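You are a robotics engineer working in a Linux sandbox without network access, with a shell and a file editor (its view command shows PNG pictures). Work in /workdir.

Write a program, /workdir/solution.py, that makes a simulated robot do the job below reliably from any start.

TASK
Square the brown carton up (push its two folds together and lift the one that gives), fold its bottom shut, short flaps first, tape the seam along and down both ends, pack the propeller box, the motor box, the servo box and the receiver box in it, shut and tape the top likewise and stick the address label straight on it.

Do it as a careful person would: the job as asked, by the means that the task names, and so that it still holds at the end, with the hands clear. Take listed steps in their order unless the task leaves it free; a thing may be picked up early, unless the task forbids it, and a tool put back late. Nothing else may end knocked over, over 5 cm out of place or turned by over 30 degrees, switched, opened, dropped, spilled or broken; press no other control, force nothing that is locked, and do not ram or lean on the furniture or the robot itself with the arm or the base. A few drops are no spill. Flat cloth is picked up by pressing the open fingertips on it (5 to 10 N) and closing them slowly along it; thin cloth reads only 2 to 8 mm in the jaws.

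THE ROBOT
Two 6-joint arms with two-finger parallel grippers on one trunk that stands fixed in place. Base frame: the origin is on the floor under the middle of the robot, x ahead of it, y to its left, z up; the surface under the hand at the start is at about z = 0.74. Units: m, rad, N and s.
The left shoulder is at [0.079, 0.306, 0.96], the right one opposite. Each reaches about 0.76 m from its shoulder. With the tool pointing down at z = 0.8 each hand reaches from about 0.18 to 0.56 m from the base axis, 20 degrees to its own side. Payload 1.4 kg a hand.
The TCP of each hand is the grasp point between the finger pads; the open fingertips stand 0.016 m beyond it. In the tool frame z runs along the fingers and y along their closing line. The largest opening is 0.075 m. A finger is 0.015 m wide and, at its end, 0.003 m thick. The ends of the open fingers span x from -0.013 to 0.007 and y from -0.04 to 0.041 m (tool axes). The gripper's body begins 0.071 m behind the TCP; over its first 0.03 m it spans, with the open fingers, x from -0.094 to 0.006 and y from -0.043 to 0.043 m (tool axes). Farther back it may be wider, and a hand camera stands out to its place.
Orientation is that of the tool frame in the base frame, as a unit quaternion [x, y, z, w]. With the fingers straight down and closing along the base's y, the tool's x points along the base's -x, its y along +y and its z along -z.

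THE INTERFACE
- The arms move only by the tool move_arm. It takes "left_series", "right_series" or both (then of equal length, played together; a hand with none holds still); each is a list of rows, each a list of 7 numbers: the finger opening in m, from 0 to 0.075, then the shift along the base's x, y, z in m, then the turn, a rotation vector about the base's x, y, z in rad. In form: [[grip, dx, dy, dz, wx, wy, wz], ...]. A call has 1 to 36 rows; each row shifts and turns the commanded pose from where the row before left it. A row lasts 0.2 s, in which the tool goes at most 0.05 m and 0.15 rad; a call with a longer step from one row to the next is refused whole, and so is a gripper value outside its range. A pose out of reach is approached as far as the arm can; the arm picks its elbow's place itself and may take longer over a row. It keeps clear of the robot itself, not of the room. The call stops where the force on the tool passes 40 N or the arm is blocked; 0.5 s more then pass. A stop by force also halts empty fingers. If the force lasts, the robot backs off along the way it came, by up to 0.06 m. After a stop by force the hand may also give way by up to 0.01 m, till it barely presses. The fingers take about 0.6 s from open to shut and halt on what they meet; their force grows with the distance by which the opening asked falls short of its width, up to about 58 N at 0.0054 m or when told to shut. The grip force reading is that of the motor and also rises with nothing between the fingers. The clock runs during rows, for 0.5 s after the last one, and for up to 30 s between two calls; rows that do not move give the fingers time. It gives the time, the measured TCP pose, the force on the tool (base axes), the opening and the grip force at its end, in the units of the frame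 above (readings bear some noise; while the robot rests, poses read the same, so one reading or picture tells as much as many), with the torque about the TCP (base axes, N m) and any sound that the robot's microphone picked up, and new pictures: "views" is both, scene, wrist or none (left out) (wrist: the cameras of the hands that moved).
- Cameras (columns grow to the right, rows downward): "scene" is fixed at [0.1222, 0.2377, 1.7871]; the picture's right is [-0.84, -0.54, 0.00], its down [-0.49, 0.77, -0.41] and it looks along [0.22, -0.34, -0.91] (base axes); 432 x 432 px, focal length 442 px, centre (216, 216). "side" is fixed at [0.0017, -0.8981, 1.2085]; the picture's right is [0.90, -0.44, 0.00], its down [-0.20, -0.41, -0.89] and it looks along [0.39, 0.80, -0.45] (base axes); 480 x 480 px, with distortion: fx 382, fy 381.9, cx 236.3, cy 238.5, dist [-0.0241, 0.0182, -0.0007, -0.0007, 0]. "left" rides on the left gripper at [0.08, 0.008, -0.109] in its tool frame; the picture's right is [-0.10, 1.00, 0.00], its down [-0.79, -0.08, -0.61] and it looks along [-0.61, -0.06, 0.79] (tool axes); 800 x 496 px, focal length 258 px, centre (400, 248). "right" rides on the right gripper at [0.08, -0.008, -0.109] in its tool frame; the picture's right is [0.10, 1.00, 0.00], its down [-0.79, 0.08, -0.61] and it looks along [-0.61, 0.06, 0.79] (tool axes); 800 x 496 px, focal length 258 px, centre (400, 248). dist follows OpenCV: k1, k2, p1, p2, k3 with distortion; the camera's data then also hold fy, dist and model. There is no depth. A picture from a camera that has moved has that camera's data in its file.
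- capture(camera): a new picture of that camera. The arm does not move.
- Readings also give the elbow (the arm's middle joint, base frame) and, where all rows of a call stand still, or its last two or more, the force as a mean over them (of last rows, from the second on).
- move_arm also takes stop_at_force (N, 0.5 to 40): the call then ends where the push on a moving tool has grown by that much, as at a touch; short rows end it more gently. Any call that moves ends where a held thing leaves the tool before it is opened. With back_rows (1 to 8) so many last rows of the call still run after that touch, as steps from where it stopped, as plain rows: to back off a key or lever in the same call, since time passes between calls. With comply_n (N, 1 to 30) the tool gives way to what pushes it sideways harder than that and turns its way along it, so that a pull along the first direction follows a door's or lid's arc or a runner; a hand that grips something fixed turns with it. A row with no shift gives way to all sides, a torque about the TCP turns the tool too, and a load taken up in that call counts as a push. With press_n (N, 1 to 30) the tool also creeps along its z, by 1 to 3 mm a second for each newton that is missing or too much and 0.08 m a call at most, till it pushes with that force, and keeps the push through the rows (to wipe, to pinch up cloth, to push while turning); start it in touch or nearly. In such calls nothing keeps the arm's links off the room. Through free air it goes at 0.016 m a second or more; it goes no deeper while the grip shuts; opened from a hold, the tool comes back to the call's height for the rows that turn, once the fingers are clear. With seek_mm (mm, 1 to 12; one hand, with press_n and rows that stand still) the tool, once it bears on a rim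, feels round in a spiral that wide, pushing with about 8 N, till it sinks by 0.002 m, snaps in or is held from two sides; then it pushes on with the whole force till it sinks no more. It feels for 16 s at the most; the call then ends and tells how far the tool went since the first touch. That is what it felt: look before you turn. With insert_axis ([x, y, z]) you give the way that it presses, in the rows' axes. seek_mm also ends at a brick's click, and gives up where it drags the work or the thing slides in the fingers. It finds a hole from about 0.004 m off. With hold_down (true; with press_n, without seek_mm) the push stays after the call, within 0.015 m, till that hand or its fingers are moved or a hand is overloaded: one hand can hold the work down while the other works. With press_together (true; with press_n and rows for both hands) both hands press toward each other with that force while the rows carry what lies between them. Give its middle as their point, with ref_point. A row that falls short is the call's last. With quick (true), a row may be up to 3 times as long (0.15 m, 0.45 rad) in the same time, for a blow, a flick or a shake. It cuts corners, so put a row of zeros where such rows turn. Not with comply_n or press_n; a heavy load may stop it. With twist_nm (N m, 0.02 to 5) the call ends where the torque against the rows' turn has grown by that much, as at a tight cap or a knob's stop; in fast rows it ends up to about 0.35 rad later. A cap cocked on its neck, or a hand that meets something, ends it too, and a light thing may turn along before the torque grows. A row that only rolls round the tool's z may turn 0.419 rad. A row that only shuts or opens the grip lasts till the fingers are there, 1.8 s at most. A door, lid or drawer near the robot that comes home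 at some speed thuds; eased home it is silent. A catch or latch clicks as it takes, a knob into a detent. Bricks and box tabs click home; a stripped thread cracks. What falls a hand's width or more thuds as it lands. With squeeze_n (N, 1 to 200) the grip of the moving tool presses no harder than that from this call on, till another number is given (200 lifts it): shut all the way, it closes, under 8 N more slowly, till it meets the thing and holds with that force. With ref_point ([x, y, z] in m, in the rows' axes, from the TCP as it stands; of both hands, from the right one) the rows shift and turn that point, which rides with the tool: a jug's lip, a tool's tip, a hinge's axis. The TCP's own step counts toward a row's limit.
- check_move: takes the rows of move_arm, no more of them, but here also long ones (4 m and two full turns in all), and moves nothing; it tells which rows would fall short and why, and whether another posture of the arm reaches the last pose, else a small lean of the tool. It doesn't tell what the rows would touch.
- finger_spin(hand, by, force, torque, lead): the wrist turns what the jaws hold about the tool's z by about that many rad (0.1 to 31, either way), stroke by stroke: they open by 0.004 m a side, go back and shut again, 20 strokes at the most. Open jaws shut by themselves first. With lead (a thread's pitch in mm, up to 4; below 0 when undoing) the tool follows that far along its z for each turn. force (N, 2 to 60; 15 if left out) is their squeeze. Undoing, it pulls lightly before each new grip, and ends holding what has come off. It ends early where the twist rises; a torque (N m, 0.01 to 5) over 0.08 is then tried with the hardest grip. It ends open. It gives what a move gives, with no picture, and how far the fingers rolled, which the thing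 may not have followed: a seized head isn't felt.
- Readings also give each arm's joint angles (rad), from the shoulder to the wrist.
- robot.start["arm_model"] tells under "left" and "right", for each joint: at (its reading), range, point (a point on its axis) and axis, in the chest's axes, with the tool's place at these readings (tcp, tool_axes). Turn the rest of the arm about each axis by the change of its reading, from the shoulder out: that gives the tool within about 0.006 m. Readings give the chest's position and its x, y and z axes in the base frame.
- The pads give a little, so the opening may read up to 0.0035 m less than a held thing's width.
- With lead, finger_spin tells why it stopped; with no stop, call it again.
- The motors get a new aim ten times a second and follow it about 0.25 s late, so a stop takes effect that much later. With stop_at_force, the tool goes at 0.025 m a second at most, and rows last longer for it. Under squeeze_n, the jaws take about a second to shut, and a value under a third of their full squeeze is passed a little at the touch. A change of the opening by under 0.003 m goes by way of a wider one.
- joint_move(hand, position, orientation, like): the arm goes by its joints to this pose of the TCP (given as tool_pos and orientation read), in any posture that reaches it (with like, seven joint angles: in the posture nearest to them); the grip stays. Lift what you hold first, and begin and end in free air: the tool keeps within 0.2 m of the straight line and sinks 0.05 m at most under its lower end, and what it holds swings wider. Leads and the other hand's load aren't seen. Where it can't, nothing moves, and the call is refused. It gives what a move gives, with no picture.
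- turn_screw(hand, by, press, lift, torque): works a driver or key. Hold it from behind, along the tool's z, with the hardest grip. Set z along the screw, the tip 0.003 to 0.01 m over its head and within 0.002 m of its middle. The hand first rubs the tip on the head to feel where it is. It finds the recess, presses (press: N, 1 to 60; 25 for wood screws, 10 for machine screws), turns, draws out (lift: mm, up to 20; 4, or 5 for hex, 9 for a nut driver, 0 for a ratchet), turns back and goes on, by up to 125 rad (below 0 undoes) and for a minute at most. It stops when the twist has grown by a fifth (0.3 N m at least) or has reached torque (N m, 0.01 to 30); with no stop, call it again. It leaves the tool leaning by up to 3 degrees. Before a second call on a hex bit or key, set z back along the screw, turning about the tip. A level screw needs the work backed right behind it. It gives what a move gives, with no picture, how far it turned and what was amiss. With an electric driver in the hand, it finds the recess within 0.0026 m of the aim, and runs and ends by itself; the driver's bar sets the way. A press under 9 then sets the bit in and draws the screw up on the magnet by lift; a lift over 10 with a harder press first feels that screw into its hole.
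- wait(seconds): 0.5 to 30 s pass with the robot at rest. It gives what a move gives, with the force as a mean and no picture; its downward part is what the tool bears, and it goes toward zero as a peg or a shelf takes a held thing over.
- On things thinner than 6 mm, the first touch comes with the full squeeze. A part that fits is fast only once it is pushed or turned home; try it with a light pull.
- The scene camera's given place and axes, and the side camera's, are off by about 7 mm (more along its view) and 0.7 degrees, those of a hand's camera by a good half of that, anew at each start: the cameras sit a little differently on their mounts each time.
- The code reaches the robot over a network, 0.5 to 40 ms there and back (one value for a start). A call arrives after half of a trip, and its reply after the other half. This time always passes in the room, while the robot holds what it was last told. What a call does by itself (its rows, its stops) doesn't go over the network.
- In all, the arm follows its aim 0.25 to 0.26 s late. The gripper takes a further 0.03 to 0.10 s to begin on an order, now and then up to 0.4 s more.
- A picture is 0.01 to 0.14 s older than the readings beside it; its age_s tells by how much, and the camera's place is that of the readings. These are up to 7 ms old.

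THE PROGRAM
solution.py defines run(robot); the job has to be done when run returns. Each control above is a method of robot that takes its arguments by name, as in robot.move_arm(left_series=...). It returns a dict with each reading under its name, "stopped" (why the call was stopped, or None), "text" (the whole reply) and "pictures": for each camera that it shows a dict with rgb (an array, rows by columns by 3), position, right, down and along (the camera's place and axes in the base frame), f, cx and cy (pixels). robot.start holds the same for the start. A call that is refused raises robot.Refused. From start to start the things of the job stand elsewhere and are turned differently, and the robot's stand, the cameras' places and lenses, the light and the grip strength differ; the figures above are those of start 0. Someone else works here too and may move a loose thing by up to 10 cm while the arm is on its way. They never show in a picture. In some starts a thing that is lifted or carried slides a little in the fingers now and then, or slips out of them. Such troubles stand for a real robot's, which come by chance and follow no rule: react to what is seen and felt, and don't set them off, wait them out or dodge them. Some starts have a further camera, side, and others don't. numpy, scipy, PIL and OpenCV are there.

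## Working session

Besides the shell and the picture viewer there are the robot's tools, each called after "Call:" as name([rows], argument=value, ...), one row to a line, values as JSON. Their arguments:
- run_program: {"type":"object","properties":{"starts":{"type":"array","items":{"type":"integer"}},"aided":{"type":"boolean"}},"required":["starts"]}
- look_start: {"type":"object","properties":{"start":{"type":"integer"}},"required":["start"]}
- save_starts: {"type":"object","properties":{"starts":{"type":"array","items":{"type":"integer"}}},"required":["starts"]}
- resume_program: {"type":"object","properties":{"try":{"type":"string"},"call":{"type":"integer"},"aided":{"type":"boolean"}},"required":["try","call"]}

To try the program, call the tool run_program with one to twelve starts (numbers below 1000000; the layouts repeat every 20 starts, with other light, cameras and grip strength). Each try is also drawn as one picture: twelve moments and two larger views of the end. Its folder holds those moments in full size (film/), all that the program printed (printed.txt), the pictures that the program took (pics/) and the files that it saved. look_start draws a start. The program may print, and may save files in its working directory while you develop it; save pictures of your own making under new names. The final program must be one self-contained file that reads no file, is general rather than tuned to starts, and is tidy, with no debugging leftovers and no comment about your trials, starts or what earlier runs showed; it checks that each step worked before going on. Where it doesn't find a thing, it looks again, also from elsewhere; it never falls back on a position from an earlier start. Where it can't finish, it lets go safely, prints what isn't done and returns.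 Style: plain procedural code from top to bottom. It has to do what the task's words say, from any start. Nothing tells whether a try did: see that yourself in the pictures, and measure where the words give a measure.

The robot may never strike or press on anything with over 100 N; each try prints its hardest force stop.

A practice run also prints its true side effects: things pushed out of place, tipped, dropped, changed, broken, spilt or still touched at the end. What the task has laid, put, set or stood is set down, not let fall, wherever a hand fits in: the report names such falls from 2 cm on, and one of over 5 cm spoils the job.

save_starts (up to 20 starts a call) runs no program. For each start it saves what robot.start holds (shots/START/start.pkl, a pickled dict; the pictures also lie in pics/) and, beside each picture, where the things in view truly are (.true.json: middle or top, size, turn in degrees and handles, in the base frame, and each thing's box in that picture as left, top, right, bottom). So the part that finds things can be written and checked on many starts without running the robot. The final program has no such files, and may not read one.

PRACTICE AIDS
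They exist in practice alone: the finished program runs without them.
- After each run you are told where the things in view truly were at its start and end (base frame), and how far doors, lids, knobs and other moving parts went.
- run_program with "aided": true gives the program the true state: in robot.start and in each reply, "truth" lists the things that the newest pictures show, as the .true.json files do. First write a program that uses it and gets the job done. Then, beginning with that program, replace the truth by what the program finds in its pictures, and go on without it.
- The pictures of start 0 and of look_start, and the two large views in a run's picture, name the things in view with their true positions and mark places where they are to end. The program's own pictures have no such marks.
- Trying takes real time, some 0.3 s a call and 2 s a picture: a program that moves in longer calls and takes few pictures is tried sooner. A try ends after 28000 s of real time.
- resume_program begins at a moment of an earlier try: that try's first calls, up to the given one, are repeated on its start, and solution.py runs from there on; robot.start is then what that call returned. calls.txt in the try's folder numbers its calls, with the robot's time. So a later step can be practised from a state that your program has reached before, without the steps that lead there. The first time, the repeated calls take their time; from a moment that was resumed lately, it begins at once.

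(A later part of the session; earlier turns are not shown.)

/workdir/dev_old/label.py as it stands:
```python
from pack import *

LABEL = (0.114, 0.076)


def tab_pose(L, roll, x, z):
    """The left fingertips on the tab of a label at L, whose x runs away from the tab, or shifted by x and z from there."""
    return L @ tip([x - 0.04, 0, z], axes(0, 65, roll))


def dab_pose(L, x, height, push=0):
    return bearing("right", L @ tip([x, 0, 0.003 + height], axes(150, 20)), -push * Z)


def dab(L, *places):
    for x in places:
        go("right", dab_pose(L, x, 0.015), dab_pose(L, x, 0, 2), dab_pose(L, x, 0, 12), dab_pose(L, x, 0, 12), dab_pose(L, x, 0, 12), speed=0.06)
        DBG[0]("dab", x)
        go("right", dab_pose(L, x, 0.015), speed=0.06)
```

```bash
cd /workdir/dev; cat carry.py handle.py
```

```text
from see import *

WORK_GRIP = (0, -10, 0)
GUN_BALLS = np.array([*[[*(ROLL + rot(Z, a) @ (0.028 * X)), 0.031] for a in range(0, 360, 60)], [*ROLLER, 0.029], [0.1, -0.03, 0, 0.029],
                      [0.07, -0.03, 0, 0.029], [-0.005, -0.025, -0.015, 0.022], [-0.005, 0.003, -0.015, 0.022],
                      *[[h, HANDLE, 0, 0.018] for h in (-0.138, -0.105, -0.072, -0.04)]])


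def hold_pose(name, size, flip, lean, tilt):
    """The tool's pose on a box or the gun that lies at the origin."""
    if name == "gun":
        point = [-0.075 if flip else -0.052, HANDLE, GUN_HEIGHT - 0.003]
    else:
        point = [0, 0, max(size[2] - 0.008, 0.024 + 0.0004 * abs(tilt))]
    return pose(point, rot(Z, flip) @ rot(X, tilt) @ rot(Y, lean) @ aim(-Z, X))


def opening_for(name, size):
    return OPEN if name == "gun" else min(OPEN, size[1] + 0.026)


def holds(hand, name, T, size, flips=None, leans=(0, 8, -8), tilts=(0, 6, -6), room=0.06):
    """The holds (flip, lean, tilt) by which the hand gets at the thing at T, the best first."""
    distance, found = gauge(hand, ("table", name, *HANDS)), []
    for flip in flips or range(0, 360, 90 if size and size[0] == size[1] else 180):
        for lean in leans:
            for tilt in tilts:
                low = T @ hold_pose(name, size, flip, lean, tilt)
                (q, below), (_, above) = joints(hand, low), joints(hand, shifted(low, 0.05 * Z))
                clear = distance(*balls(hand, q, opening_for(name, size))).min() if min(below, above) > room else -1
                if clear > 0.002:
                    found.append((abs(lean) / 2 + abs(tilt) - 500 * min(clear, 0.025) - 20 * min(below, 0.3), flip, lean, tilt))
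                    break
    return [hold[1:] for hold in sorted(found)]


def ready_holds(name, T, size, room=0.06):
    """The holds by which the right hand can take a thing to work with it."""
    return holds("right", name, T, size, *[[v] for v in WORK_GRIP] * (name == "gun"), room=room)


def footprint(name, size):
    """Points on the outline of a thing that lies at the origin."""
    rims = [c[[0, 2, 6, 4]] for c in corners_of(thing_blocks(name, np.eye(4), size))]
    return np.vstack([np.linspace(rim, np.roll(rim, 1, 0), 4)[1:].reshape(-1, 3) for rim in rims]) + 0.02 * Z


def clear_of_stand(points):
    """How far a thing with these points lies in front of the robot's stand, whose beam hangs low over the table."""
    return np.where(np.abs(points[..., 1]) < BEAM[-1, 1] + 0.02, points[..., 0] - BEAM[-1, 0], 1).min(-1)


def free_spots(name, size):
    """Poses on the table where a thing is clear of everything and of the room kept for the carton, the handiest first."""
    distance, rim, found = clearance(world_without("table", name) + S["zones"]), footprint(name, size), []
    spots = np.array([[x, y, TABLE] for x in np.arange(0.2, 0.62, 0.02) for y in np.arange(-0.7, 0.45, 0.02)])
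    spots = spots[np.linalg.norm(spots[:, :2] - BASE["right"][:2], axis=1) < 0.62]
    for yaw in np.radians(range(-10, 91, 10) if name == "gun" else range(0, 180, 30)):
        points = spots[:, None] + rim @ turn(yaw * Z).T
        inside = -(points[..., :2] @ S["edges"][:, :2].T + S["edges"][:, 2]).max((1, 2))
        keep = (inside > (-0.03 if name == "gun" else 0.01)) & (clear_of_stand(points) > 0.02)
        clear = distance(points[keep].reshape(-1, 3)).reshape(-1, len(rim)).min(1)
        far = np.maximum(np.linalg.norm(spots[keep, :2] - BASE["right"][:2], axis=1), 0.44)
        cost = far / 3 - np.minimum(clear, 0.05) - np.minimum(inside[keep], 0.03) + 0.02 * np.linalg.norm(spots[keep] - S["things"][name][0][:3, 3], axis=1)
        found += [(c, x, y, yaw) for c, (x, y, _), room in zip(cost, spots[keep], clear) if room > 0.018]
    return [frame(*spot[1:]) for spot in sorted(found)]


def holding(hand):
    """The name of what the hand holds. Notes it as lost if the jaws have shut on nothing."""
    if hand in S["held"] and gap(hand) < 0.012:
        name = S["held"].pop(hand)[0]
        S["things"][name] = frame(*measured(hand)[:2, 3], 0), S["things"][name][1]
        S["load"][hand] = NO_LOAD
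    return S["held"].get(hand, [None])[0]


def where(name):
    """A thing's pose on the table and its size; it is looked for first if it was lost."""
    if name not in S["world"]:
        find([name], S["things"][name][0][:2, 3])
    return S["things"][name]


def take(hand, name, hold):
    """Pick a thing up by this hold. Tells whether it still lay there when the hand came."""
    T, size = S["things"][name]
    grip = hold_pose(name, size, *hold)
    above = shifted(T @ grip, 0.05 * Z)
    lead = hover(hand, above, opening_for(name, size))
    if not spot(name, [look(hand)], place_of(T), 0.04):
        del S["world"][name]
        return False
    off, turned = apart(T, S["things"][name][0])
    if off > 0.015 or turned > 0.2 or S["things"][name][1] != size:
        return False
    low = S["things"][name][0] @ grip
    go(hand, shifted(low, lead + 0.035 * Z), speed=0.08)
    lead = settle({hand: shifted(low, 0.035 * Z)})[hand]
    go(hand, shifted(low, lead), speed=0.08)
    lead = settle({hand: low})[hand]
    go(hand, aimed(hand), grip=0, squeeze_n=200 if name == "gun" else 20)
    DBG[0]("shut", name, gap(hand))
    if abs(gap(hand) - (size[1] if size else 0.023)) > 0.007:
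        go(hand, aimed(hand), aimed(hand), aimed(hand), grip=opening_for(name, size))
        raise Trouble(f"the jaws have missed the {name}")
    del S["world"][name]
    if name == "gun":
        load = GUN_BALLS + (0, 0, GUN_HEIGHT, 0)
    else:
        load = np.array([[x * (size[0] - size[1]), 0, size[2] / 2, 0.6 * size[1]] for x in np.linspace(-0.5, 0.5, 4)])
    grip = hold_pose(name, size, *hold[:2], 0)
    S["held"][hand], S["load"][hand] = (name, hold, grip), np.c_[apply(inv(grip), load[:, :3]), load[:, 3]]
    out = (0.02 - clear_of_stand(apply(S["things"][name][0], footprint(name, size))).clip(max=0.02)) * X
    go(hand, *[shifted(low, lead + d) for d in (0.005 * Z, out + 0.005 * Z, out + 0.05 * Z)], speed=0.08)
    require(holding(hand), f"the {name} has slipped out")
    return True


def release(hand, low, lead):
    """Lower what the hand holds till the tool is at low, and open the jaws. Gives the hand's lead."""
    name = holding(hand)
    require(name, f"the {hand} hand has lost its load")
    go(hand, shifted(low, lead + 0.008 * Z), speed=0.06)
    lead = settle({hand: shifted(low, 0.008 * Z)})[hand]
    go(hand, shifted(low, lead - 0.003 * (name == "gun") * Z), speed=0.04)
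    go(hand, aimed(hand), aimed(hand), aimed(hand), grip=min(OPEN, gap(hand) + (0.03 if name == "gun" else 0.013)))
    del S["held"][hand]
    S["load"][hand] = NO_LOAD
    return lead


def put(hand, T, hold=None):
    """Set what the hand holds down on the table at T."""
    name, taken, grip = S["held"][hand]
    size = S["things"][name][1]
    low = T @ (grip if name == "gun" and not hold else hold_pose(name, size, *(hold or taken)))
    above = shifted(low, 0.05 * Z)
    release(hand, low, hover(hand, above))
    note(name, T, size)
    go(hand, shifted(above, 0.02 * Z), speed=0.1)


def put_away(hand):
    """Set what the hand holds down where it lay, or on a free spot if it cannot go there."""
    name, hold, grip = S["held"][hand]
    (T, size), distance = S["things"][name], clearance(world_without("table"))
    rim = apply(T, footprint(name, size))
    for goal in [T] * bool(min(distance(rim).min(), clear_of_stand(rim)) > 0.015) + free_spots(name, size):
        if holds(hand, name, goal, size, *[[v] for v in hold], room=0.03):
            return put(hand, goal)
    raise Trouble(f"there is no place to put the {name}")


def plan_move(name):
    """A hand, its hold on a thing, a free spot where the right hand can take it up for work, and the hold there."""
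    T, size = where(name)
    tilts = (0, 6, -6) if name == "gun" else (0, 8, -8, 16, -16, 24, -24)
    takes = [(hand, hold) for hand in HANDS for hold in holds(hand, name, T, size, None, (0, 10, -10, 20, -20), tilts)[:4]]
    spots = free_spots(name, size)
    for most in (8, 24):
        for goal in spots:
            if ready_holds(name, goal, size, 0.18):
                for hand, hold in takes:
                    puts = abs(hold[2]) <= most and holds(hand, name, goal, size, hold[:1] * (name == "gun"), hold[1:2], tilts[:1 + 2 * (name != "gun")])
                    if puts:
                        return hand, hold, goal, puts[0]
    raise Trouble(f"there is no place to put the {name}")


def move(name):
    """Take a thing to a free spot."""
    for _ in range(4):
        hand, hold, goal, there = plan_move(name)
        DBG[0]("move", name, hand, hold, place_of(goal), there)
        if take(hand, name, hold):
            put(hand, goal, there)
            if not spot(name, [look(hand)], place_of(goal), 0.06):
                del S["world"][name]
            return park(hand)
    raise Trouble(f"the {name} is never where it was")


def fetch(name):
    """Get a thing into the right hand, ready for work, by way of a handier spot if need be."""
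    for _ in range(6):
        if holding("right") == name:
            return
        options = ready_holds(name, *where(name))
        if options:
            take("right", name, options[0])
        else:
            move(name)
    raise Trouble(f"the {name} cannot be picked up")
from carry import *

FINGERS = 0.045
OUTER, INNER = TIP - FINGERS / 2 * Y, TIP + FINGERS / 2 * Y
FOLD = LONG / 2 + 0.002


def bed():
    """The frame of the wall on which the lying carton rests."""
    return carton_frame()[0] @ pose(WIDE / 2 * np.sin(S["carton"][3]) * Y)


def expect_opened(B, angle):
    """Believe that the carton lies on the wall at B with its side walls raised to this angle."""
    expect(place_of(B @ pose(-WIDE / 2 * np.cos(angle * DEGREE) * Y)), 90 - angle)


def leaning(B, y, z, lean, part=TIP):
    """The tool's pose with this part at y and z over the bed, its fingers leaning to the left."""
    R = rot(X, lean) @ aim(-Z, -X)
    return B @ pose([0, y, z] - R @ part, R)


def at_folds(B, angle, off=0, heights=(0, 0)):
    """The left fingertips at the fold on the table and the right ones at the fold that gives, raised to this angle."""
    lean = np.interp(angle, [30, 80], [30, 40])
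    below = np.interp(angle, [0, 45, 90], [0, 0.002, 0.026]) * rot(X, -max(angle, 90 - lean)) @ Y
    _, y, z = rot(X, -angle) @ (-WIDE * Y) + below - (FOLD + off) * Y
    return [leaning(B, FOLD + off, heights[0], -32), leaning(B, y, z + heights[1], lean, OUTER)]


def push_folds(steps, heights, lead, speed):
    """Push the folds together through these steps of bed, angle, force and the two hands' lifts."""
    poses = []
    for B, angle, push, lifts in steps:
        left, right = (shifted(T, lead[h]) for h, T in zip(HANDS, at_folds(B, angle, 0, np.add(heights, lifts))))
        poses.append((bearing("left", left, -push * B[:3, 1] - 2 * Z * (not np.ravel(lifts)[0])), bearing("right", right, push * B[:3, 1] + Z * (angle > 5), OUTER)))
    go_both(*zip(*poses), speed=speed, spin=0.2)


def meet_folds(B, angle, height):
    """Feel for the table beside the folds and bring the fingertips to them. Gives the fingertips' heights and the hands' leads."""
    def lower(off, heights, speed):
        goals = dict(zip(HANDS, at_folds(B, angle, off, heights)))
        go_both(*[[shifted(goals[h], lead[h])] for h in HANDS], speed=speed)
        return goals

    lead = {h: hover(h, T, grip) for h, T, grip in zip(HANDS, at_folds(B, angle, 0.012, (0.05, 0.05)), (0, FINGERS))}
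    check_unmoved()
    lead = settle(lower(0.012, (0.014, 0.014), 0.06))
    lower(0.012, (-0.007, 0 if angle else -0.007), 0.03)
    heights = np.array([fingertip(measured("left"))[2] - TABLE, 0 if angle else apply(measured("right"), OUTER)[2] - TABLE + height])
    DBG[0]("table", heights - (0, height))
    lead = settle(lower(0.004, heights, 0.04), 0.0008)
    return heights, {h: lead[h] + side * 0.002 * B[:3, 1] for h, side in zip(HANDS, (-1, 1))}


def drag(goal):
    """Slide the flat carton to this place."""
    start, end = bed(), frame(*goal) @ pose(WIDE / 2 * Y)
    heights, lead = meet_folds(start, 0, 0.003)
    push_folds([(start, 0, 4, 0), (start, 0, 10, 0)], heights, lead, 0.04)
    expect(goal)
    push_folds([(end, 0, 10, 0), (end, 0, 0, 0)], heights, lead, 0.04)
    go_both(*zip(at_folds(end, 0, 0.012, heights + 0.004), at_folds(end, 0, 0.012, (0.05, 0.05))), speed=0.06)
    see_carton()


def bend_over(B):
    """Press the right fingertip on the upper wall and take it along past square, so that the creases rest square."""
    def on_top(angle, push, above=0):
        _, y, z = rot(X, -angle) @ (-WIDE * Y) + [0, 0.033 - LONG / 2, 0.007 + above]
        return bearing("right", leaning(B, y, z, (180 - angle) / 2 - 5, INNER), -push * Z, INNER)

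    go("right", on_top(90, 8), speed=0.04)
    go("left", leaning(B, FOLD + 0.028, 0.02, -32), leaning(B, FOLD + 0.05, 0.1, -32), speed=0.1)
    expect_opened(B, 90)
    park("left")
    for angles in (np.linspace(90, 135, 7), np.linspace(135, 90, 7)):
        go("right", *[on_top(a, np.interp(a, [100, 130], [8, 3])) for a in angles], speed=0.08)
    go("right", on_top(90, 0), on_top(90, 0, 0.05), speed=0.05)


def open_up(shift, height):
    """Push the folds together and lift the one that gives, shift the carton to the right as it stands open, and set its creases."""
    B, angle = bed(), 0 if shear() > 80 else 90 - shear()
    moved, reached = lambda part: B @ pose(-part * shift * Y), max(30, angle + 5)
    heights, lead = meet_folds(B, angle, height)
    push_folds([(B, angle, 4, 0)], heights, lead, 0.05)
    if angle < 20:
        push_folds([(B, angle, 24, 0)], heights, lead, 0.05)
        push_folds([(B, angle, 24, (0, 0.012))], heights, lead, 0.03)
    heights[1], lead = 0.003, {h: np.zeros(3) for h in HANDS}
    push_folds([(B, a, push, 0) for a, push in ((8, 20), (12, 16), (20, 12)) if a > angle] + [(B, reached, 11 - reached / 15, 0)], heights, lead, 0.06)
    sunk = (apply(measured("right"), OUTER) - apply(at_folds(B, reached)[1], OUTER)) @ B[:3, 1]
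    DBG[0]("sunk", sunk)
    require(sunk < 0.012, "the fold does not give")
    expect_opened(B, 30)
    push_folds([(B, max(a, reached), push, 0) for a, push in ((45, 6), (60, 4))], heights, lead, 0.06)
    push_folds([(moved(part), max(a, reached), push, 0.012) for part, a, push in ((0, 62, 4), (0.5, 70, 3), (1, 80, 2))], heights, lead, 0.06)
    expect_opened(moved(1), 55)
    push_folds([(moved(1), 90, 2, 0.004)], heights, lead, 0.06)
    bend_over(moved(1))
    see_carton()


def clamp_axes(lean, pitch):
    n = rot(Y, pitch) @ Z
    b = np.radians(lean)
    return aim(n * np.sin(b) - Y * np.cos(b), n * np.cos(b) + Y * np.sin(b))


def clamp_and_carry(goal, tumble):
    """Take the carton by its ends and set it down at goal; with tumble, a quarter turn over, away from the robot."""
    start, before, shut = S["carton"][:3], 90 * lying(), flaps()[0] > 80
    corners = cuboid((-0.0885, -END, -0.0545 if S["carton"][8] > 0.8 else -0.136), (0.0885, END, 0.0545 if shut else 0.136))
    grasp, push = (-0.022 * Z, 14) if shut else (0 * Z, 12)
    lead, twist = np.zeros((2, 3)), np.zeros(3)

    def hands(t, lift, off=0):
        """From t = -1 to 0 the carton swings toward its new yaw, from 0 to 1 it goes to the goal."""
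        F = frame(*(start + max(t, 0) * (goal - start))[:2], np.interp(t, [-1, 0, 1], [start[2], min(start[2], goal[2]), goal[2]]))
        yaw, tipped = np.degrees(place_of(F)[2]), 90 * max(t, 0) * tumble
        turned = rot(Y, before + tipped)
        middle = (lift - (corners @ turned[2]).min()) * Z + turned @ grasp
        return (F @ tip(middle + (END + 0.0045 + off) * Y, clamp_axes(33, pitch + tipped)),
                tip(apply(F, middle - (END + 0.003 + off) * Y), axes(max(76, yaw + 55), min(58, 66 - yaw / 2), 80)), F[:3, 1])

    def carry(steps, force, speed):
        poses = [(bearing("left", pose(L[:3, 3] + lead[0], turn(twist) @ L[:3, :3]), -force * a), bearing("right", shifted(R, lead[1]), force * a))
                 for L, R, a in (hands(*step) for step in steps)]
        go_both(*zip(*poses), speed=speed, spin=5 * speed)
        L, R, a = hands(*steps[-1])
        miss = np.array([fingertip(T) - fingertip(measured(h)) for h, T in zip(HANDS, (L, R))])
        lead[:] += 0.6 * (miss - np.outer(miss @ a, a))
        twist[:] += 0.6 * rotvec(L[:3, :3] @ measured("left")[:3, :3].T)
        DBG[0]("carry", steps[-1], miss, (miss[0] - miss[1]) @ a)

    for pitch in range(122, 155, 4) if tumble else (180,):
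        if min(joints("left", hands(t, 0, off)[0])[1] for t, off in ((-1, 0.025), (0, 0))) > 0.1:
            break
    ahead = {h: hover(h, T, OPEN * (h == "left")) for h, T in zip(HANDS, hands(-1, 0, 0.025))}
    check_unmoved()
    go_both(*[[shifted(T, ahead[h])] for h, T in zip(HANDS, hands(-1, 0, -0.003))], speed=0.04)
    carry([(-1, 0)], push, 0.04)
    if tumble and lying():
        expect(goal, -shear(), *np.degrees(S["carton"][[[9, 8, 10, 11], [5, 4, 6, 7]]]), False)
    else:
        expect(goal, lying=tumble or lying())
    carry([(-1, 0.02), (-0.5, 0.02), (0, 0.02)], push, 0.06)
    for part in np.linspace(0, 1, 10)[1:].reshape(3, 3):
        carry([(t, 0.025) for t in part], push, 0.08)
    carry([(1, 0.016)], push, 0.04)
    carry([(1, 0.007)], push, 0.04)
    carry([(1, 0.005)], 0, 0.04)
    go_both(*zip(hands(1, 0.005, 0.03)[:2]), speed=0.06)
    see_carton()


def pinch_pose(hand, F, top, off=0, bent=1):
    """The jaws round the upright short flap on this hand's side."""
    side, lean, slant = (1, 22, 18) if hand == "left" else (-1, 0, 38)
    return F @ pose([0, side * (LONG + BOARD) / 2, top + off] + rot(X, -lean * bent) @ (0.066 * Z), rot(X, -lean) @ axes(0, slant))


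def set_square(goal):
    """Take the standing carton by its short flaps and set it down square at goal."""
    start, (F, top) = S["carton"][:3], carton_frame()
    lead = {h: hover(h, pinch_pose(h, F, top, 0.06, 0.3), OPEN) for h in HANDS}
    check_unmoved()

    def hands(*steps, **options):
        go_both(*[[shifted(pinch_pose(h, frame(*(start + t * (goal - start))), top, off, bent), lead[h]) for t, off, bent in steps] for h in HANDS], **options)

    hands((0, 0, 0.3), speed=0.1)
    go("right", aimed("right"), grip=0, squeeze_n=200)
    hands((0, 0, 1), grips={"left": 0.02}, speed=0.04)
    go("left", aimed("left"), grip=0, squeeze_n=200)
    DBG[0]("pinched", np.array([gap(h) for h in HANDS]))
    require(min(gap(h) for h in HANDS) > 0.0008, "the jaws have missed a short flap")
    expect(goal, 0)
    hands(*[(t, 0.012, 1) for t in np.linspace(0, 1, 5)], speed=0.06, spin=0.3)
    lead = settle({h: pinch_pose(h, frame(*goal), top, 0.012) for h in HANDS})
    hands((1, -0.001, 1), speed=0.04)
    go("left", aimed("left"), grip=0.02)
    hands((1, -0.001, 0), speed=0.04)
    hands((1, -0.001, 0), grips={h: 0.06 for h in HANDS})
    hands((1, 0.06, 0), speed=0.1)
    see_carton()
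```

```bash
cd /workdir/dev; cat flaps.py tape.py pack.py label.py
```

```text
from handle import *


def on_flap(top, n, angle, out, along, off=0):
    """The point over the flap of the wall that faces n, that far out from its hinge, and the flap's outer normal."""
    up, normal = (rot(np.cross(n, Z), angle) @ v for v in (Z, n))
    hinge = n * (WIDE / 2, LONG / 2, 0) + (top - BOARD * abs(n[1])) * Z
    return hinge + out * up + along * np.abs(np.cross(n, Z)) + (BOARD + 0.004 + off) * normal, normal


def short_pose(hand, F, top, angle, off=0, push=0):
    at = lambda *values: np.interp(angle, [0, 45, 90, 150], values)
    if hand == "left":
        n, along, R = Y, 0, axes(at(-105, -95, -90, -90), at(55, 45, 35, 22), at(40, 20, 0, 0))
    else:
        n, along, R = -Y, -0.01, axes(at(34, 39, 44, 50), at(55, 35, 22, 5), at(80, 50, 20, 0))
    p, normal = on_flap(top, n, angle, at(0.062, 0.062, 0.06, 0.052), along, off)
    return bearing(hand, F @ tip(p, R), -push * F[:3, :3] @ normal)


def long_pose(hand, F, top, angle, off=0, push=0):
    at = lambda *values: np.interp(angle, [0, 45, 90], values)
    if hand == "left":
        n, along, R = X, 0.07, axes(at(-114, -112, -110), at(68, 60, 52), at(-80, -45, -10))
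    else:
        n, along, R = -X, 0.06, axes(at(15, 35, 32), at(36, 32, 32), at(92, 100, 95))
    p, normal = on_flap(top, n, angle, 0.06, along, off)
    return bearing(hand, F @ tip(p, R), -push * F[:3, :3] @ normal)


def lying_pose(F, top, height):
    """The right hand lies across both short flaps: its fingertips on the left one, its heel on the right one."""
    at = lambda *values: np.interp(height, [0, 0.035], values)
    return F @ tip([at(-0.023, -0.006), 0.062, top - 0.002 + height], axes(at(79, 84), 42 - 120 * height, 180))


def hinge_pose(F, top, angle, off=0):
    """The left hand's jaws round the left edge of the far long flap, which stands at this angle."""
    return F @ pose([(WIDE + BOARD) / 2, 0, top], rot(Y, -angle)) @ pose([0, 0.103 + off, 0.06 + off / 3], axes(-90, 62))


def over_pose(hand, F, top, angle, off=0, push=0):
    """The right hand reaches over the near long flap and bears down on the far one."""
    return bearing(hand, F @ tip(on_flap(top, X, angle, 0.055, -0.06, off)[0], axes(60, 20)), -push * Z)


def to_flap(hand, place, F, top, angle=0):
    hover(hand, place(hand, F, top, angle, 0.02), 0)


def bend(place, F, top, push, speed=0.06, **angles):
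    """Take each hand named through its flap's angles."""
    play({h: route(h, [place(h, F, top, a, 0, push * min(1, a / 30)) for a in angles[h]], speed) for h in angles})


def fold_short(most, rest):
    """Bend the short flaps in, beyond flat as far as there is room, so that their creases set."""
    F, top = carton_frame()
    for hand in HANDS[::-1]:
        to_flap(hand, short_pose, F, top)
    check_unmoved()
    expect(upper=(0, 0, *rest))
    bend(short_pose, F, top, 3, **{h: np.linspace(0, a, 10) for h, a in zip(HANDS, most)})
    pause(10)
    bend(short_pose, F, top, 0, 0.09, **{h: np.linspace(a, 45, 5)[1:] for h, a in zip(HANDS, most)})
    see_carton()


def start_long(F, top):
    """Get the long flaps over short flaps that spring up: the right hand keeps these down till a long flap does."""
    far = flaps()[1]
    lead = hover("left", hinge_pose(F, top, far, 0.05), 0.04)
    check_unmoved()
    go("left", shifted(hinge_pose(F, top, far), lead), speed=0.06)
    lead = settle({"left": hinge_pose(F, top, far)})["left"]
    go("left", aimed("left"), grip=0, squeeze_n=200)
    DBG[0]("pinched", gap("left"))
    require(gap("left") > 0.0008, "the jaws have missed the far flap")
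    go("left", shifted(hinge_pose(F, top, 0), lead), speed=0.05, spin=0.3)
    ahead = hover("right", lying_pose(F, top, 0.1), 0)
    go("right", *[shifted(lying_pose(F, top, height), ahead) for height in (0.035, 0)], speed=0.06)
    settle({"right": lying_pose(F, top, 0)})
    DBG[0]("show", "lying")
    go("left", *[shifted(hinge_pose(F, top, a), lead) for a in (12, 24, 35)], speed=0.05, spin=0.3)
    go("right", shifted(lying_pose(F, top, 0), 0.1 * Z), speed=0.08)
    go("left", *[shifted(hinge_pose(F, top, a), lead) for a in (50, 65)], speed=0.05, spin=0.3)
    expect(upper=(0, 65, 88, 88))
    to_flap("right", over_pose, F, top, 62)
    bend(over_pose, F, top, 1, right=(64,))
    DBG[0]("show", "far")
    go("left", aimed("left"), aimed("left"), grip=0.022)
    go("left", shifted(hinge_pose(F, top, 65, 0.05), lead), speed=0.08)
    bend(over_pose, F, top, 8, right=(75, 90))
    expect(upper=(0, 88, 88, 88))
    to_flap("left", long_pose, F, top, 90)
    bend(long_pose, F, top, 12, left=(90,))
    DBG[0]("show", "ready")
    go("right", over_pose("right", F, top, 90, 0.03), speed=0.08)
    to_flap("right", long_pose, F, top)
    bend(long_pose, F, top, 5, right=(0, 10, 20, 35, 50, 70, 90))


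def fold_long(springy):
    """Bend the long flaps down over the short ones and hold them there till their creases set."""
    F, top = carton_frame()
    if springy:
        start_long(F, top)
    else:
        for hand in HANDS[::-1]:
            to_flap(hand, long_pose, F, top)
        check_unmoved()
        bend(long_pose, F, top, 5, **{h: (0, 10, 20, 35, 50, 70, 90) for h in HANDS})
    DBG[0]("show", "both")
    expect(upper=(52, 52, 88, 88))
    pause(25)
    bend(long_pose, F, top, 0, 0.09, **{h: (75, 60, 45, 30) for h in HANDS})
    see_carton()
from flaps import *

TAIL = 0.052


def gun_grip():
    """The tool's pose relative to the middle of the gun that it holds."""
    return shifted(S["held"]["right"][2], -GUN_HEIGHT * Z)


def gun_at(F, y, z, angle):
    """The gun's pose with its roller here in the seam's plane and its handle raised by this angle from the way it goes."""
    R = rot(X, angle) @ np.column_stack([-Y, Z, -X])
    return F @ pose([0, y, z] - R @ ROLLER, R)


def flaps_held(F, top, height, push=0):
    return bearing("left", F @ tip([0, 0.075, top + BOARD + 0.004 + height], axes(-90, 42, 0)), -push * Z)


def carton_held(F, top, height, push=0):
    return bearing("left", F @ tip([0.05, 0.035, top + BOARD + 0.004 + height], axes(-120, 45, -35)), push * (0.15 * F[:3, 1] - Z))


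def press_down(place, F, top, opening, push):
    """Lower the left hand onto the carton's top till it bears on it with this force."""
    lead = hover("left", place(F, top, 0.06), opening)
    go("left", *[shifted(place(F, top, h, p), lead) for h, p in ((0.035, 0), (0.015, 4), (0, 5), (0, push))], speed=0.05)


def let_up(place, F, top):
    go("left", place(F, top, 0.01), place(F, top, 0.05), speed=0.1)
    park("left")


def roller_aim(F, y, z, facing, angle, push, off=0):
    """The aim that presses the roller on this point of the carton, whose normal is tilted to the left by facing."""
    roller, middle = apply(inv(gun_grip()), [ROLLER, ROLL])
    normal = rot(X, -facing) @ Z
    T = gun_at(F, *([y, z] + (0.012 + off) * normal[1:]), angle) @ gun_grip()
    T = bearing("right", shifted(T, F[:3, :3] @ S["lead"]), 4.5 * Z, middle)
    return bearing("right", T, -push * F[:3, :3] @ normal, roller)


def roll(F, *steps, speed=0.04):
    """Take the roller through these steps, keeping it over the seam. Gives its place on the carton."""
    go("right", *[roller_aim(F, *step) for step in steps], speed=speed, spin=0.4)
    require(holding("right"), "the gun has slipped out")
    now = apply(inv(F) @ measured("right") @ inv(gun_grip()), ROLLER)
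    S["lead"][0] -= 0.6 * now[0]
    DBG[0]("roll", steps[-1], now, S["lead"])
    return now


def tape_on(F, top):
    """Hold the flaps shut, start the tape on the right end and roll it up over the edge onto them."""
    up, start = top + BOARD, top + BOARD - TAIL
    lead = S["lead"] = np.zeros(3)
    travel("right", roller_aim(F, -END, start, -90, 120, 0, 0.04))
    check_unmoved()
    press_down(flaps_held, F, top, 0.06, 13)
    lead[2] = start - roll(F, (-END, start, -90, 120, 0, 0.018))[2]
    roll(F, (-END, start, -90, 120, 0, 0.008))
    roll(F, (-END, start, -90, 120, 8))
    DBG[0]("show", "tape starts")
    wall = roll(F, (-END, up - 0.02, -90, 120, 8))[1]
    require(any(roll(F, (-END, up + rise, -90, 112, 7))[1] > wall + 0.014 for rise in (-0.006, 0, 0.006, 0.012, 0.018, 0.024)),
            "the roller does not climb onto the carton")
    lead[2] = 0
    roll(F, (-END + 0.02, up, 0, 100, 0, 0.004))
    roll(F, (-END + 0.02, up, 0, 95, 0, -0.003), (-END + 0.024, up, 0, 90, 9))
    roll(F, (-0.07, up, 0, 82, 9))
    require(roll(F, (-0.04, up, 0, 80, 9))[1] > -0.07, "the roller does not run along the seam")
    expect(upper=90)
    let_up(flaps_held, F, top)


def tape_off(F, top):
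    """Roll the tape on to the left end and down it, and cut it there."""
    up, low = top + BOARD, 26 if top > 0.15 else 34
    roll(F, (0.02, up, 0, 60, 9))
    S["lead"][1] = 0.08 - roll(F, (0.08, up, 0, low, 8))[1]
    press_down(carton_held, F, top, 0, 18)
    level = roll(F, (0.095, up, 0, low, 8))[2]
    require(any(roll(F, (END + beyond, up, 0, low, 7))[2] < level - 0.012 for beyond in (-0.008, 0, 0.008, 0.016, 0.024)), "the roller does not leave the top")
    edge, S["lead"][1] = level - 0.012, 0
    S["lead"][2] = edge - 0.024 - roll(F, (END, edge - 0.024, 90, low, 0, 0.004))[2]
    roll(F, (END, edge - 0.024, 90, low, 0, -0.004), (END, edge - 0.028, 90, low, 8), speed=0.03)
    roll(F, (END, edge - 0.04, 90, low, 8), speed=0.03)
    roll(F, (END, edge - TAIL, 90, low, 8), speed=0.03)
    DBG[0]("show", "tape down")
    roll(F, (END, edge - TAIL, 90, low, 0, 0.004))
    let_up(carton_held, F, top)
    roll(F, (END, edge - TAIL, 90, 66, 1))
    roll(F, (END, up - 0.04, 90, 66, 0, 0.06), (END, up + 0.06, 90, 70, 0, 0.06), speed=0.1)


def share_of(colour, views, points, normal):
    """How much of these points, on a face with this normal, shows the colour, or None if the views show too few."""
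    votes = np.array([table_map(view, colour, points) for view in views if unit(view["T"][:3, 3] - points.mean(0)) @ normal > 0.25] + [0 * points[:, 0]])
    shown = (votes != 0).any(0)
    return (votes.sum(0)[shown] > 0).mean() if shown.mean() > 0.6 else None


def taped():
    """Look whether tape runs along the seam and down both ends."""
    views, (F, top) = see_carton(), carton_frame()
    stretches = [("right", np.linspace([0, -0.115, 0], [0, 0.115, 0], 24), Z)]
    stretches += [(hand, np.linspace([0, s * END, -0.008], [0, s * END, -0.03], 8), s * F[:3, 1]) for hand, s in zip(HANDS, (1, -1))]
    for hand, points, normal in stretches:
        points = apply(F, np.vstack([points + (x, 0, top + BOARD) for x in (-0.006, 0.006)]))
        for k in range(3):
            share = share_of("orange", views, points, normal)
            if share is None:
                travel(hand, vantage(hand, points.mean(0), 0.24, k, normal))
                views.append(look(hand))
        DBG[0]("taped", normal, share)
        if (share or 0) < 0.75:
            return False
    return True


def tape_seam():
    fetch("gun")
    F, top = carton_frame()
    tape_on(F, top)
    tape_off(F, top)
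    put_away("right")
    require(taped(), "the tape does not cover the seam and both ends")
from tape import *

LANES = {"propeller box": 0.036, "motor box": -0.024, "servo box": -0.024, "receiver box": 0.036}


def in_carton(name):
    """Look into the carton for this box."""
    F, top = carton_frame()
    travel("right", F @ pose([0, -0.008, 0.25], rot(Y, -12) @ aim(-Z, -Y)))
    for view in (look("right"), look("scene")):
        mouth = paint(view, [apply(F, cuboid((-WIDE / 2, -LONG / 2, top), (WIDE / 2, LONG / 2, top)))])
        far = np.linalg.norm(view["T"][:3, 3] - F[:3, 3])
        area = (tint(view, BOXES[name][0])[..., 1] > 0.5)[mouth > view["hidden"]].sum() * (far / view["f"]) ** 2
        DBG[0]("inside", name, area)
        if area > 0.0005:
            return True
    return False


def stow(name):
    """Put a box into the carton, on what is in its lane. The hand only just fits the carton's length."""
    fetch(name)
    F, lane, size = carton_frame()[0], LANES[name], S["things"][name][1]
    floor = 2 * BOARD + sum(S["things"][other][1][2] for other in S["packed"] if LANES[other] == lane)
    depth = apply(inv(S["held"]["right"][2]), cuboid(*box_corners(size)))[:, 2].max()
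    tilt = 0 if lane < 0 else 10 if floor < 0.02 else 5
    at = lambda y, z, tilt=tilt: F @ pose([lane, -y, z], rot(Y, -tilt) @ aim(-Z, -Y))
    above, entry, low = at(0.008, 0.25, 12), at(0.008, 0.125), at(-0.014, floor + depth + 0.0003 * tilt + 0.001)
    lead = hover("right", above)
    require(holding("right"), f"the {name} has slipped out")
    check_unmoved()
    go("right", shifted(at(0.008, 0.18), lead), shifted(entry, lead), speed=0.1)
    lead = settle({"right": entry})["right"]
    go("right", shifted(at(-0.014, 0.1), lead), speed=0.06)
    lead = release("right", low, lead)
    go("right", *[shifted(T, lead) for T in (at(-0.014, 0.1), entry, at(0.008, 0.18), above)], speed=0.1)


def pack(name):
    if holding("right") or name in S["world"] or not in_carton(name):
        stow(name)
        require(in_carton(name), f"the {name} is not in the carton")
    S["packed"].append(name)
    see_carton()
from pack import *

PEEL = ((0.002, 0.012), (0.006, 0.025), (0.014, 0.045), (0.022, 0.065), (0.025, 0.085), (0, 0.11))


def tab_pose(L, roll, x, z):
    """The left fingertips on the tab of a label at L, whose x runs away from the tab, or shifted by x and z from there."""
    return L @ tip([x - 0.04, 0, z], axes(0, 65, roll))


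def dab_pose(L, x, height, push=0):
    return bearing("right", L @ tip([x, 0, 0.003 + height], axes(150, 20)), -push * Z)


def dab(L, x):
    go("right", dab_pose(L, x, 0.015), dab_pose(L, x, 0, 2), *[dab_pose(L, x, 0, 12)] * 3, speed=0.06)


def label_place():
    """Where the label belongs: in the middle of the far top flap, along the seam."""
    F, top = carton_frame()
    return F @ pose([WIDE / 4 + 0.001, 0, top + BOARD], rot(Z, -90))


def peel():
    """Pinch the label's tab with the left hand and peel it off the feeder. Gives the hand's roll."""
    feeder = lambda: shifted(S["things"]["label"][0], (LABEL_HEIGHT - 0.003) * Z)
    find(["label"], S["things"]["label"][0][:2, 3])
    roll = max((90, -90), key=lambda roll: roll / 900 + min(joints("left", tab_pose(L, roll, x, z))[1] for L in (feeder(), label_place()) for x, z in PEEL))
    L = feeder()
    lead = hover("left", tab_pose(L, roll, -0.045, 0), 0.05)
    DBG[0]("show", "at tab")
    require(spot("label", [look("scene"), look("left")], place_of(L), 0.04) and apart(L, feeder())[0] < 0.01, "the label has moved")
    go("left", shifted(tab_pose(L, roll, -0.002, 0), lead), speed=0.05)
    lead = settle({"left": tab_pose(L, roll, 0, 0)})["left"]
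    go("left", aimed("left"), grip=0, squeeze_n=200)
    go("left", *[shifted(tab_pose(L, roll, x, z), lead) for x, z in PEEL], speed=0.03)
    S["load"]["left"] = np.array([[0, 0, z, 0.04] for z in (0.04, 0.08)])
    DBG[0]("show", "peeled")
    return roll


def lay_label(roll):
    """Lower the label onto the carton, and press it down with the right hand while the left one lets go."""
    L = label_place()
    lead = hover("left", tab_pose(L, roll, 0.02, 0.075))
    check_unmoved()
    DBG[0]("show", "label above")
    for x, z in ((0.02, 0.055), (0.01, 0.04), (0.003, 0.022), (0, 0.01)):
        go("left", shifted(tab_pose(L, roll, x, z), lead), speed=0.03)
        lead = settle({"left": tab_pose(L, roll, x, z)})["left"]
    S["load"]["left"] = NO_LOAD
    travel("right", dab_pose(L, 0.043, 0.03), 0)
    dab(L, 0.043)
    go("right", dab_pose(L, 0.043, 0.015), speed=0.06)
    dab(L, 0.014)
    go("left", shifted(tab_pose(L, roll, 0, 0.016), lead), aimed("left"), grip=0.014)
    go("left", shifted(tab_pose(L, roll, -0.02, 0.018), lead), speed=0.03)
    go("left", shifted(tab_pose(L, roll, -0.06, 0.04), lead), speed=0.05)
    park("left")
    for last, x in ((0.014, -0.014), (-0.014, -0.043)):
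        go("right", dab_pose(L, last, 0.015), speed=0.06)
        dab(L, x)
    go("right", dab_pose(L, -0.043, 0.04), speed=0.06)


def label_on_carton():
    """How far the label is turned from straight on the carton's top, in degrees, or None if it is not there."""
    views, L = see_carton(), label_place()
    faces = label_faces() + (L[2, 3] - TABLE) * Z
    place = match(views, "white", faces, place_of(L), 0.08, place_of(L)[2] + np.radians(np.arange(-45, 46, 5)))[0]
    place, share, _ = fit_shape(views, "white", lambda x: apply(frame(*x), faces), place, [0.02, 0.02, 0.3])
    DBG[0]("label", place - place_of(L), share)
    return np.degrees(place[2] - place_of(L)[2]) if share > 0.5 else None


def stick_label():
    lay_label(peel())
    turned = label_on_carton()
    require(turned is not None and abs(turned) < 10, "the label is not straight on the carton")
```

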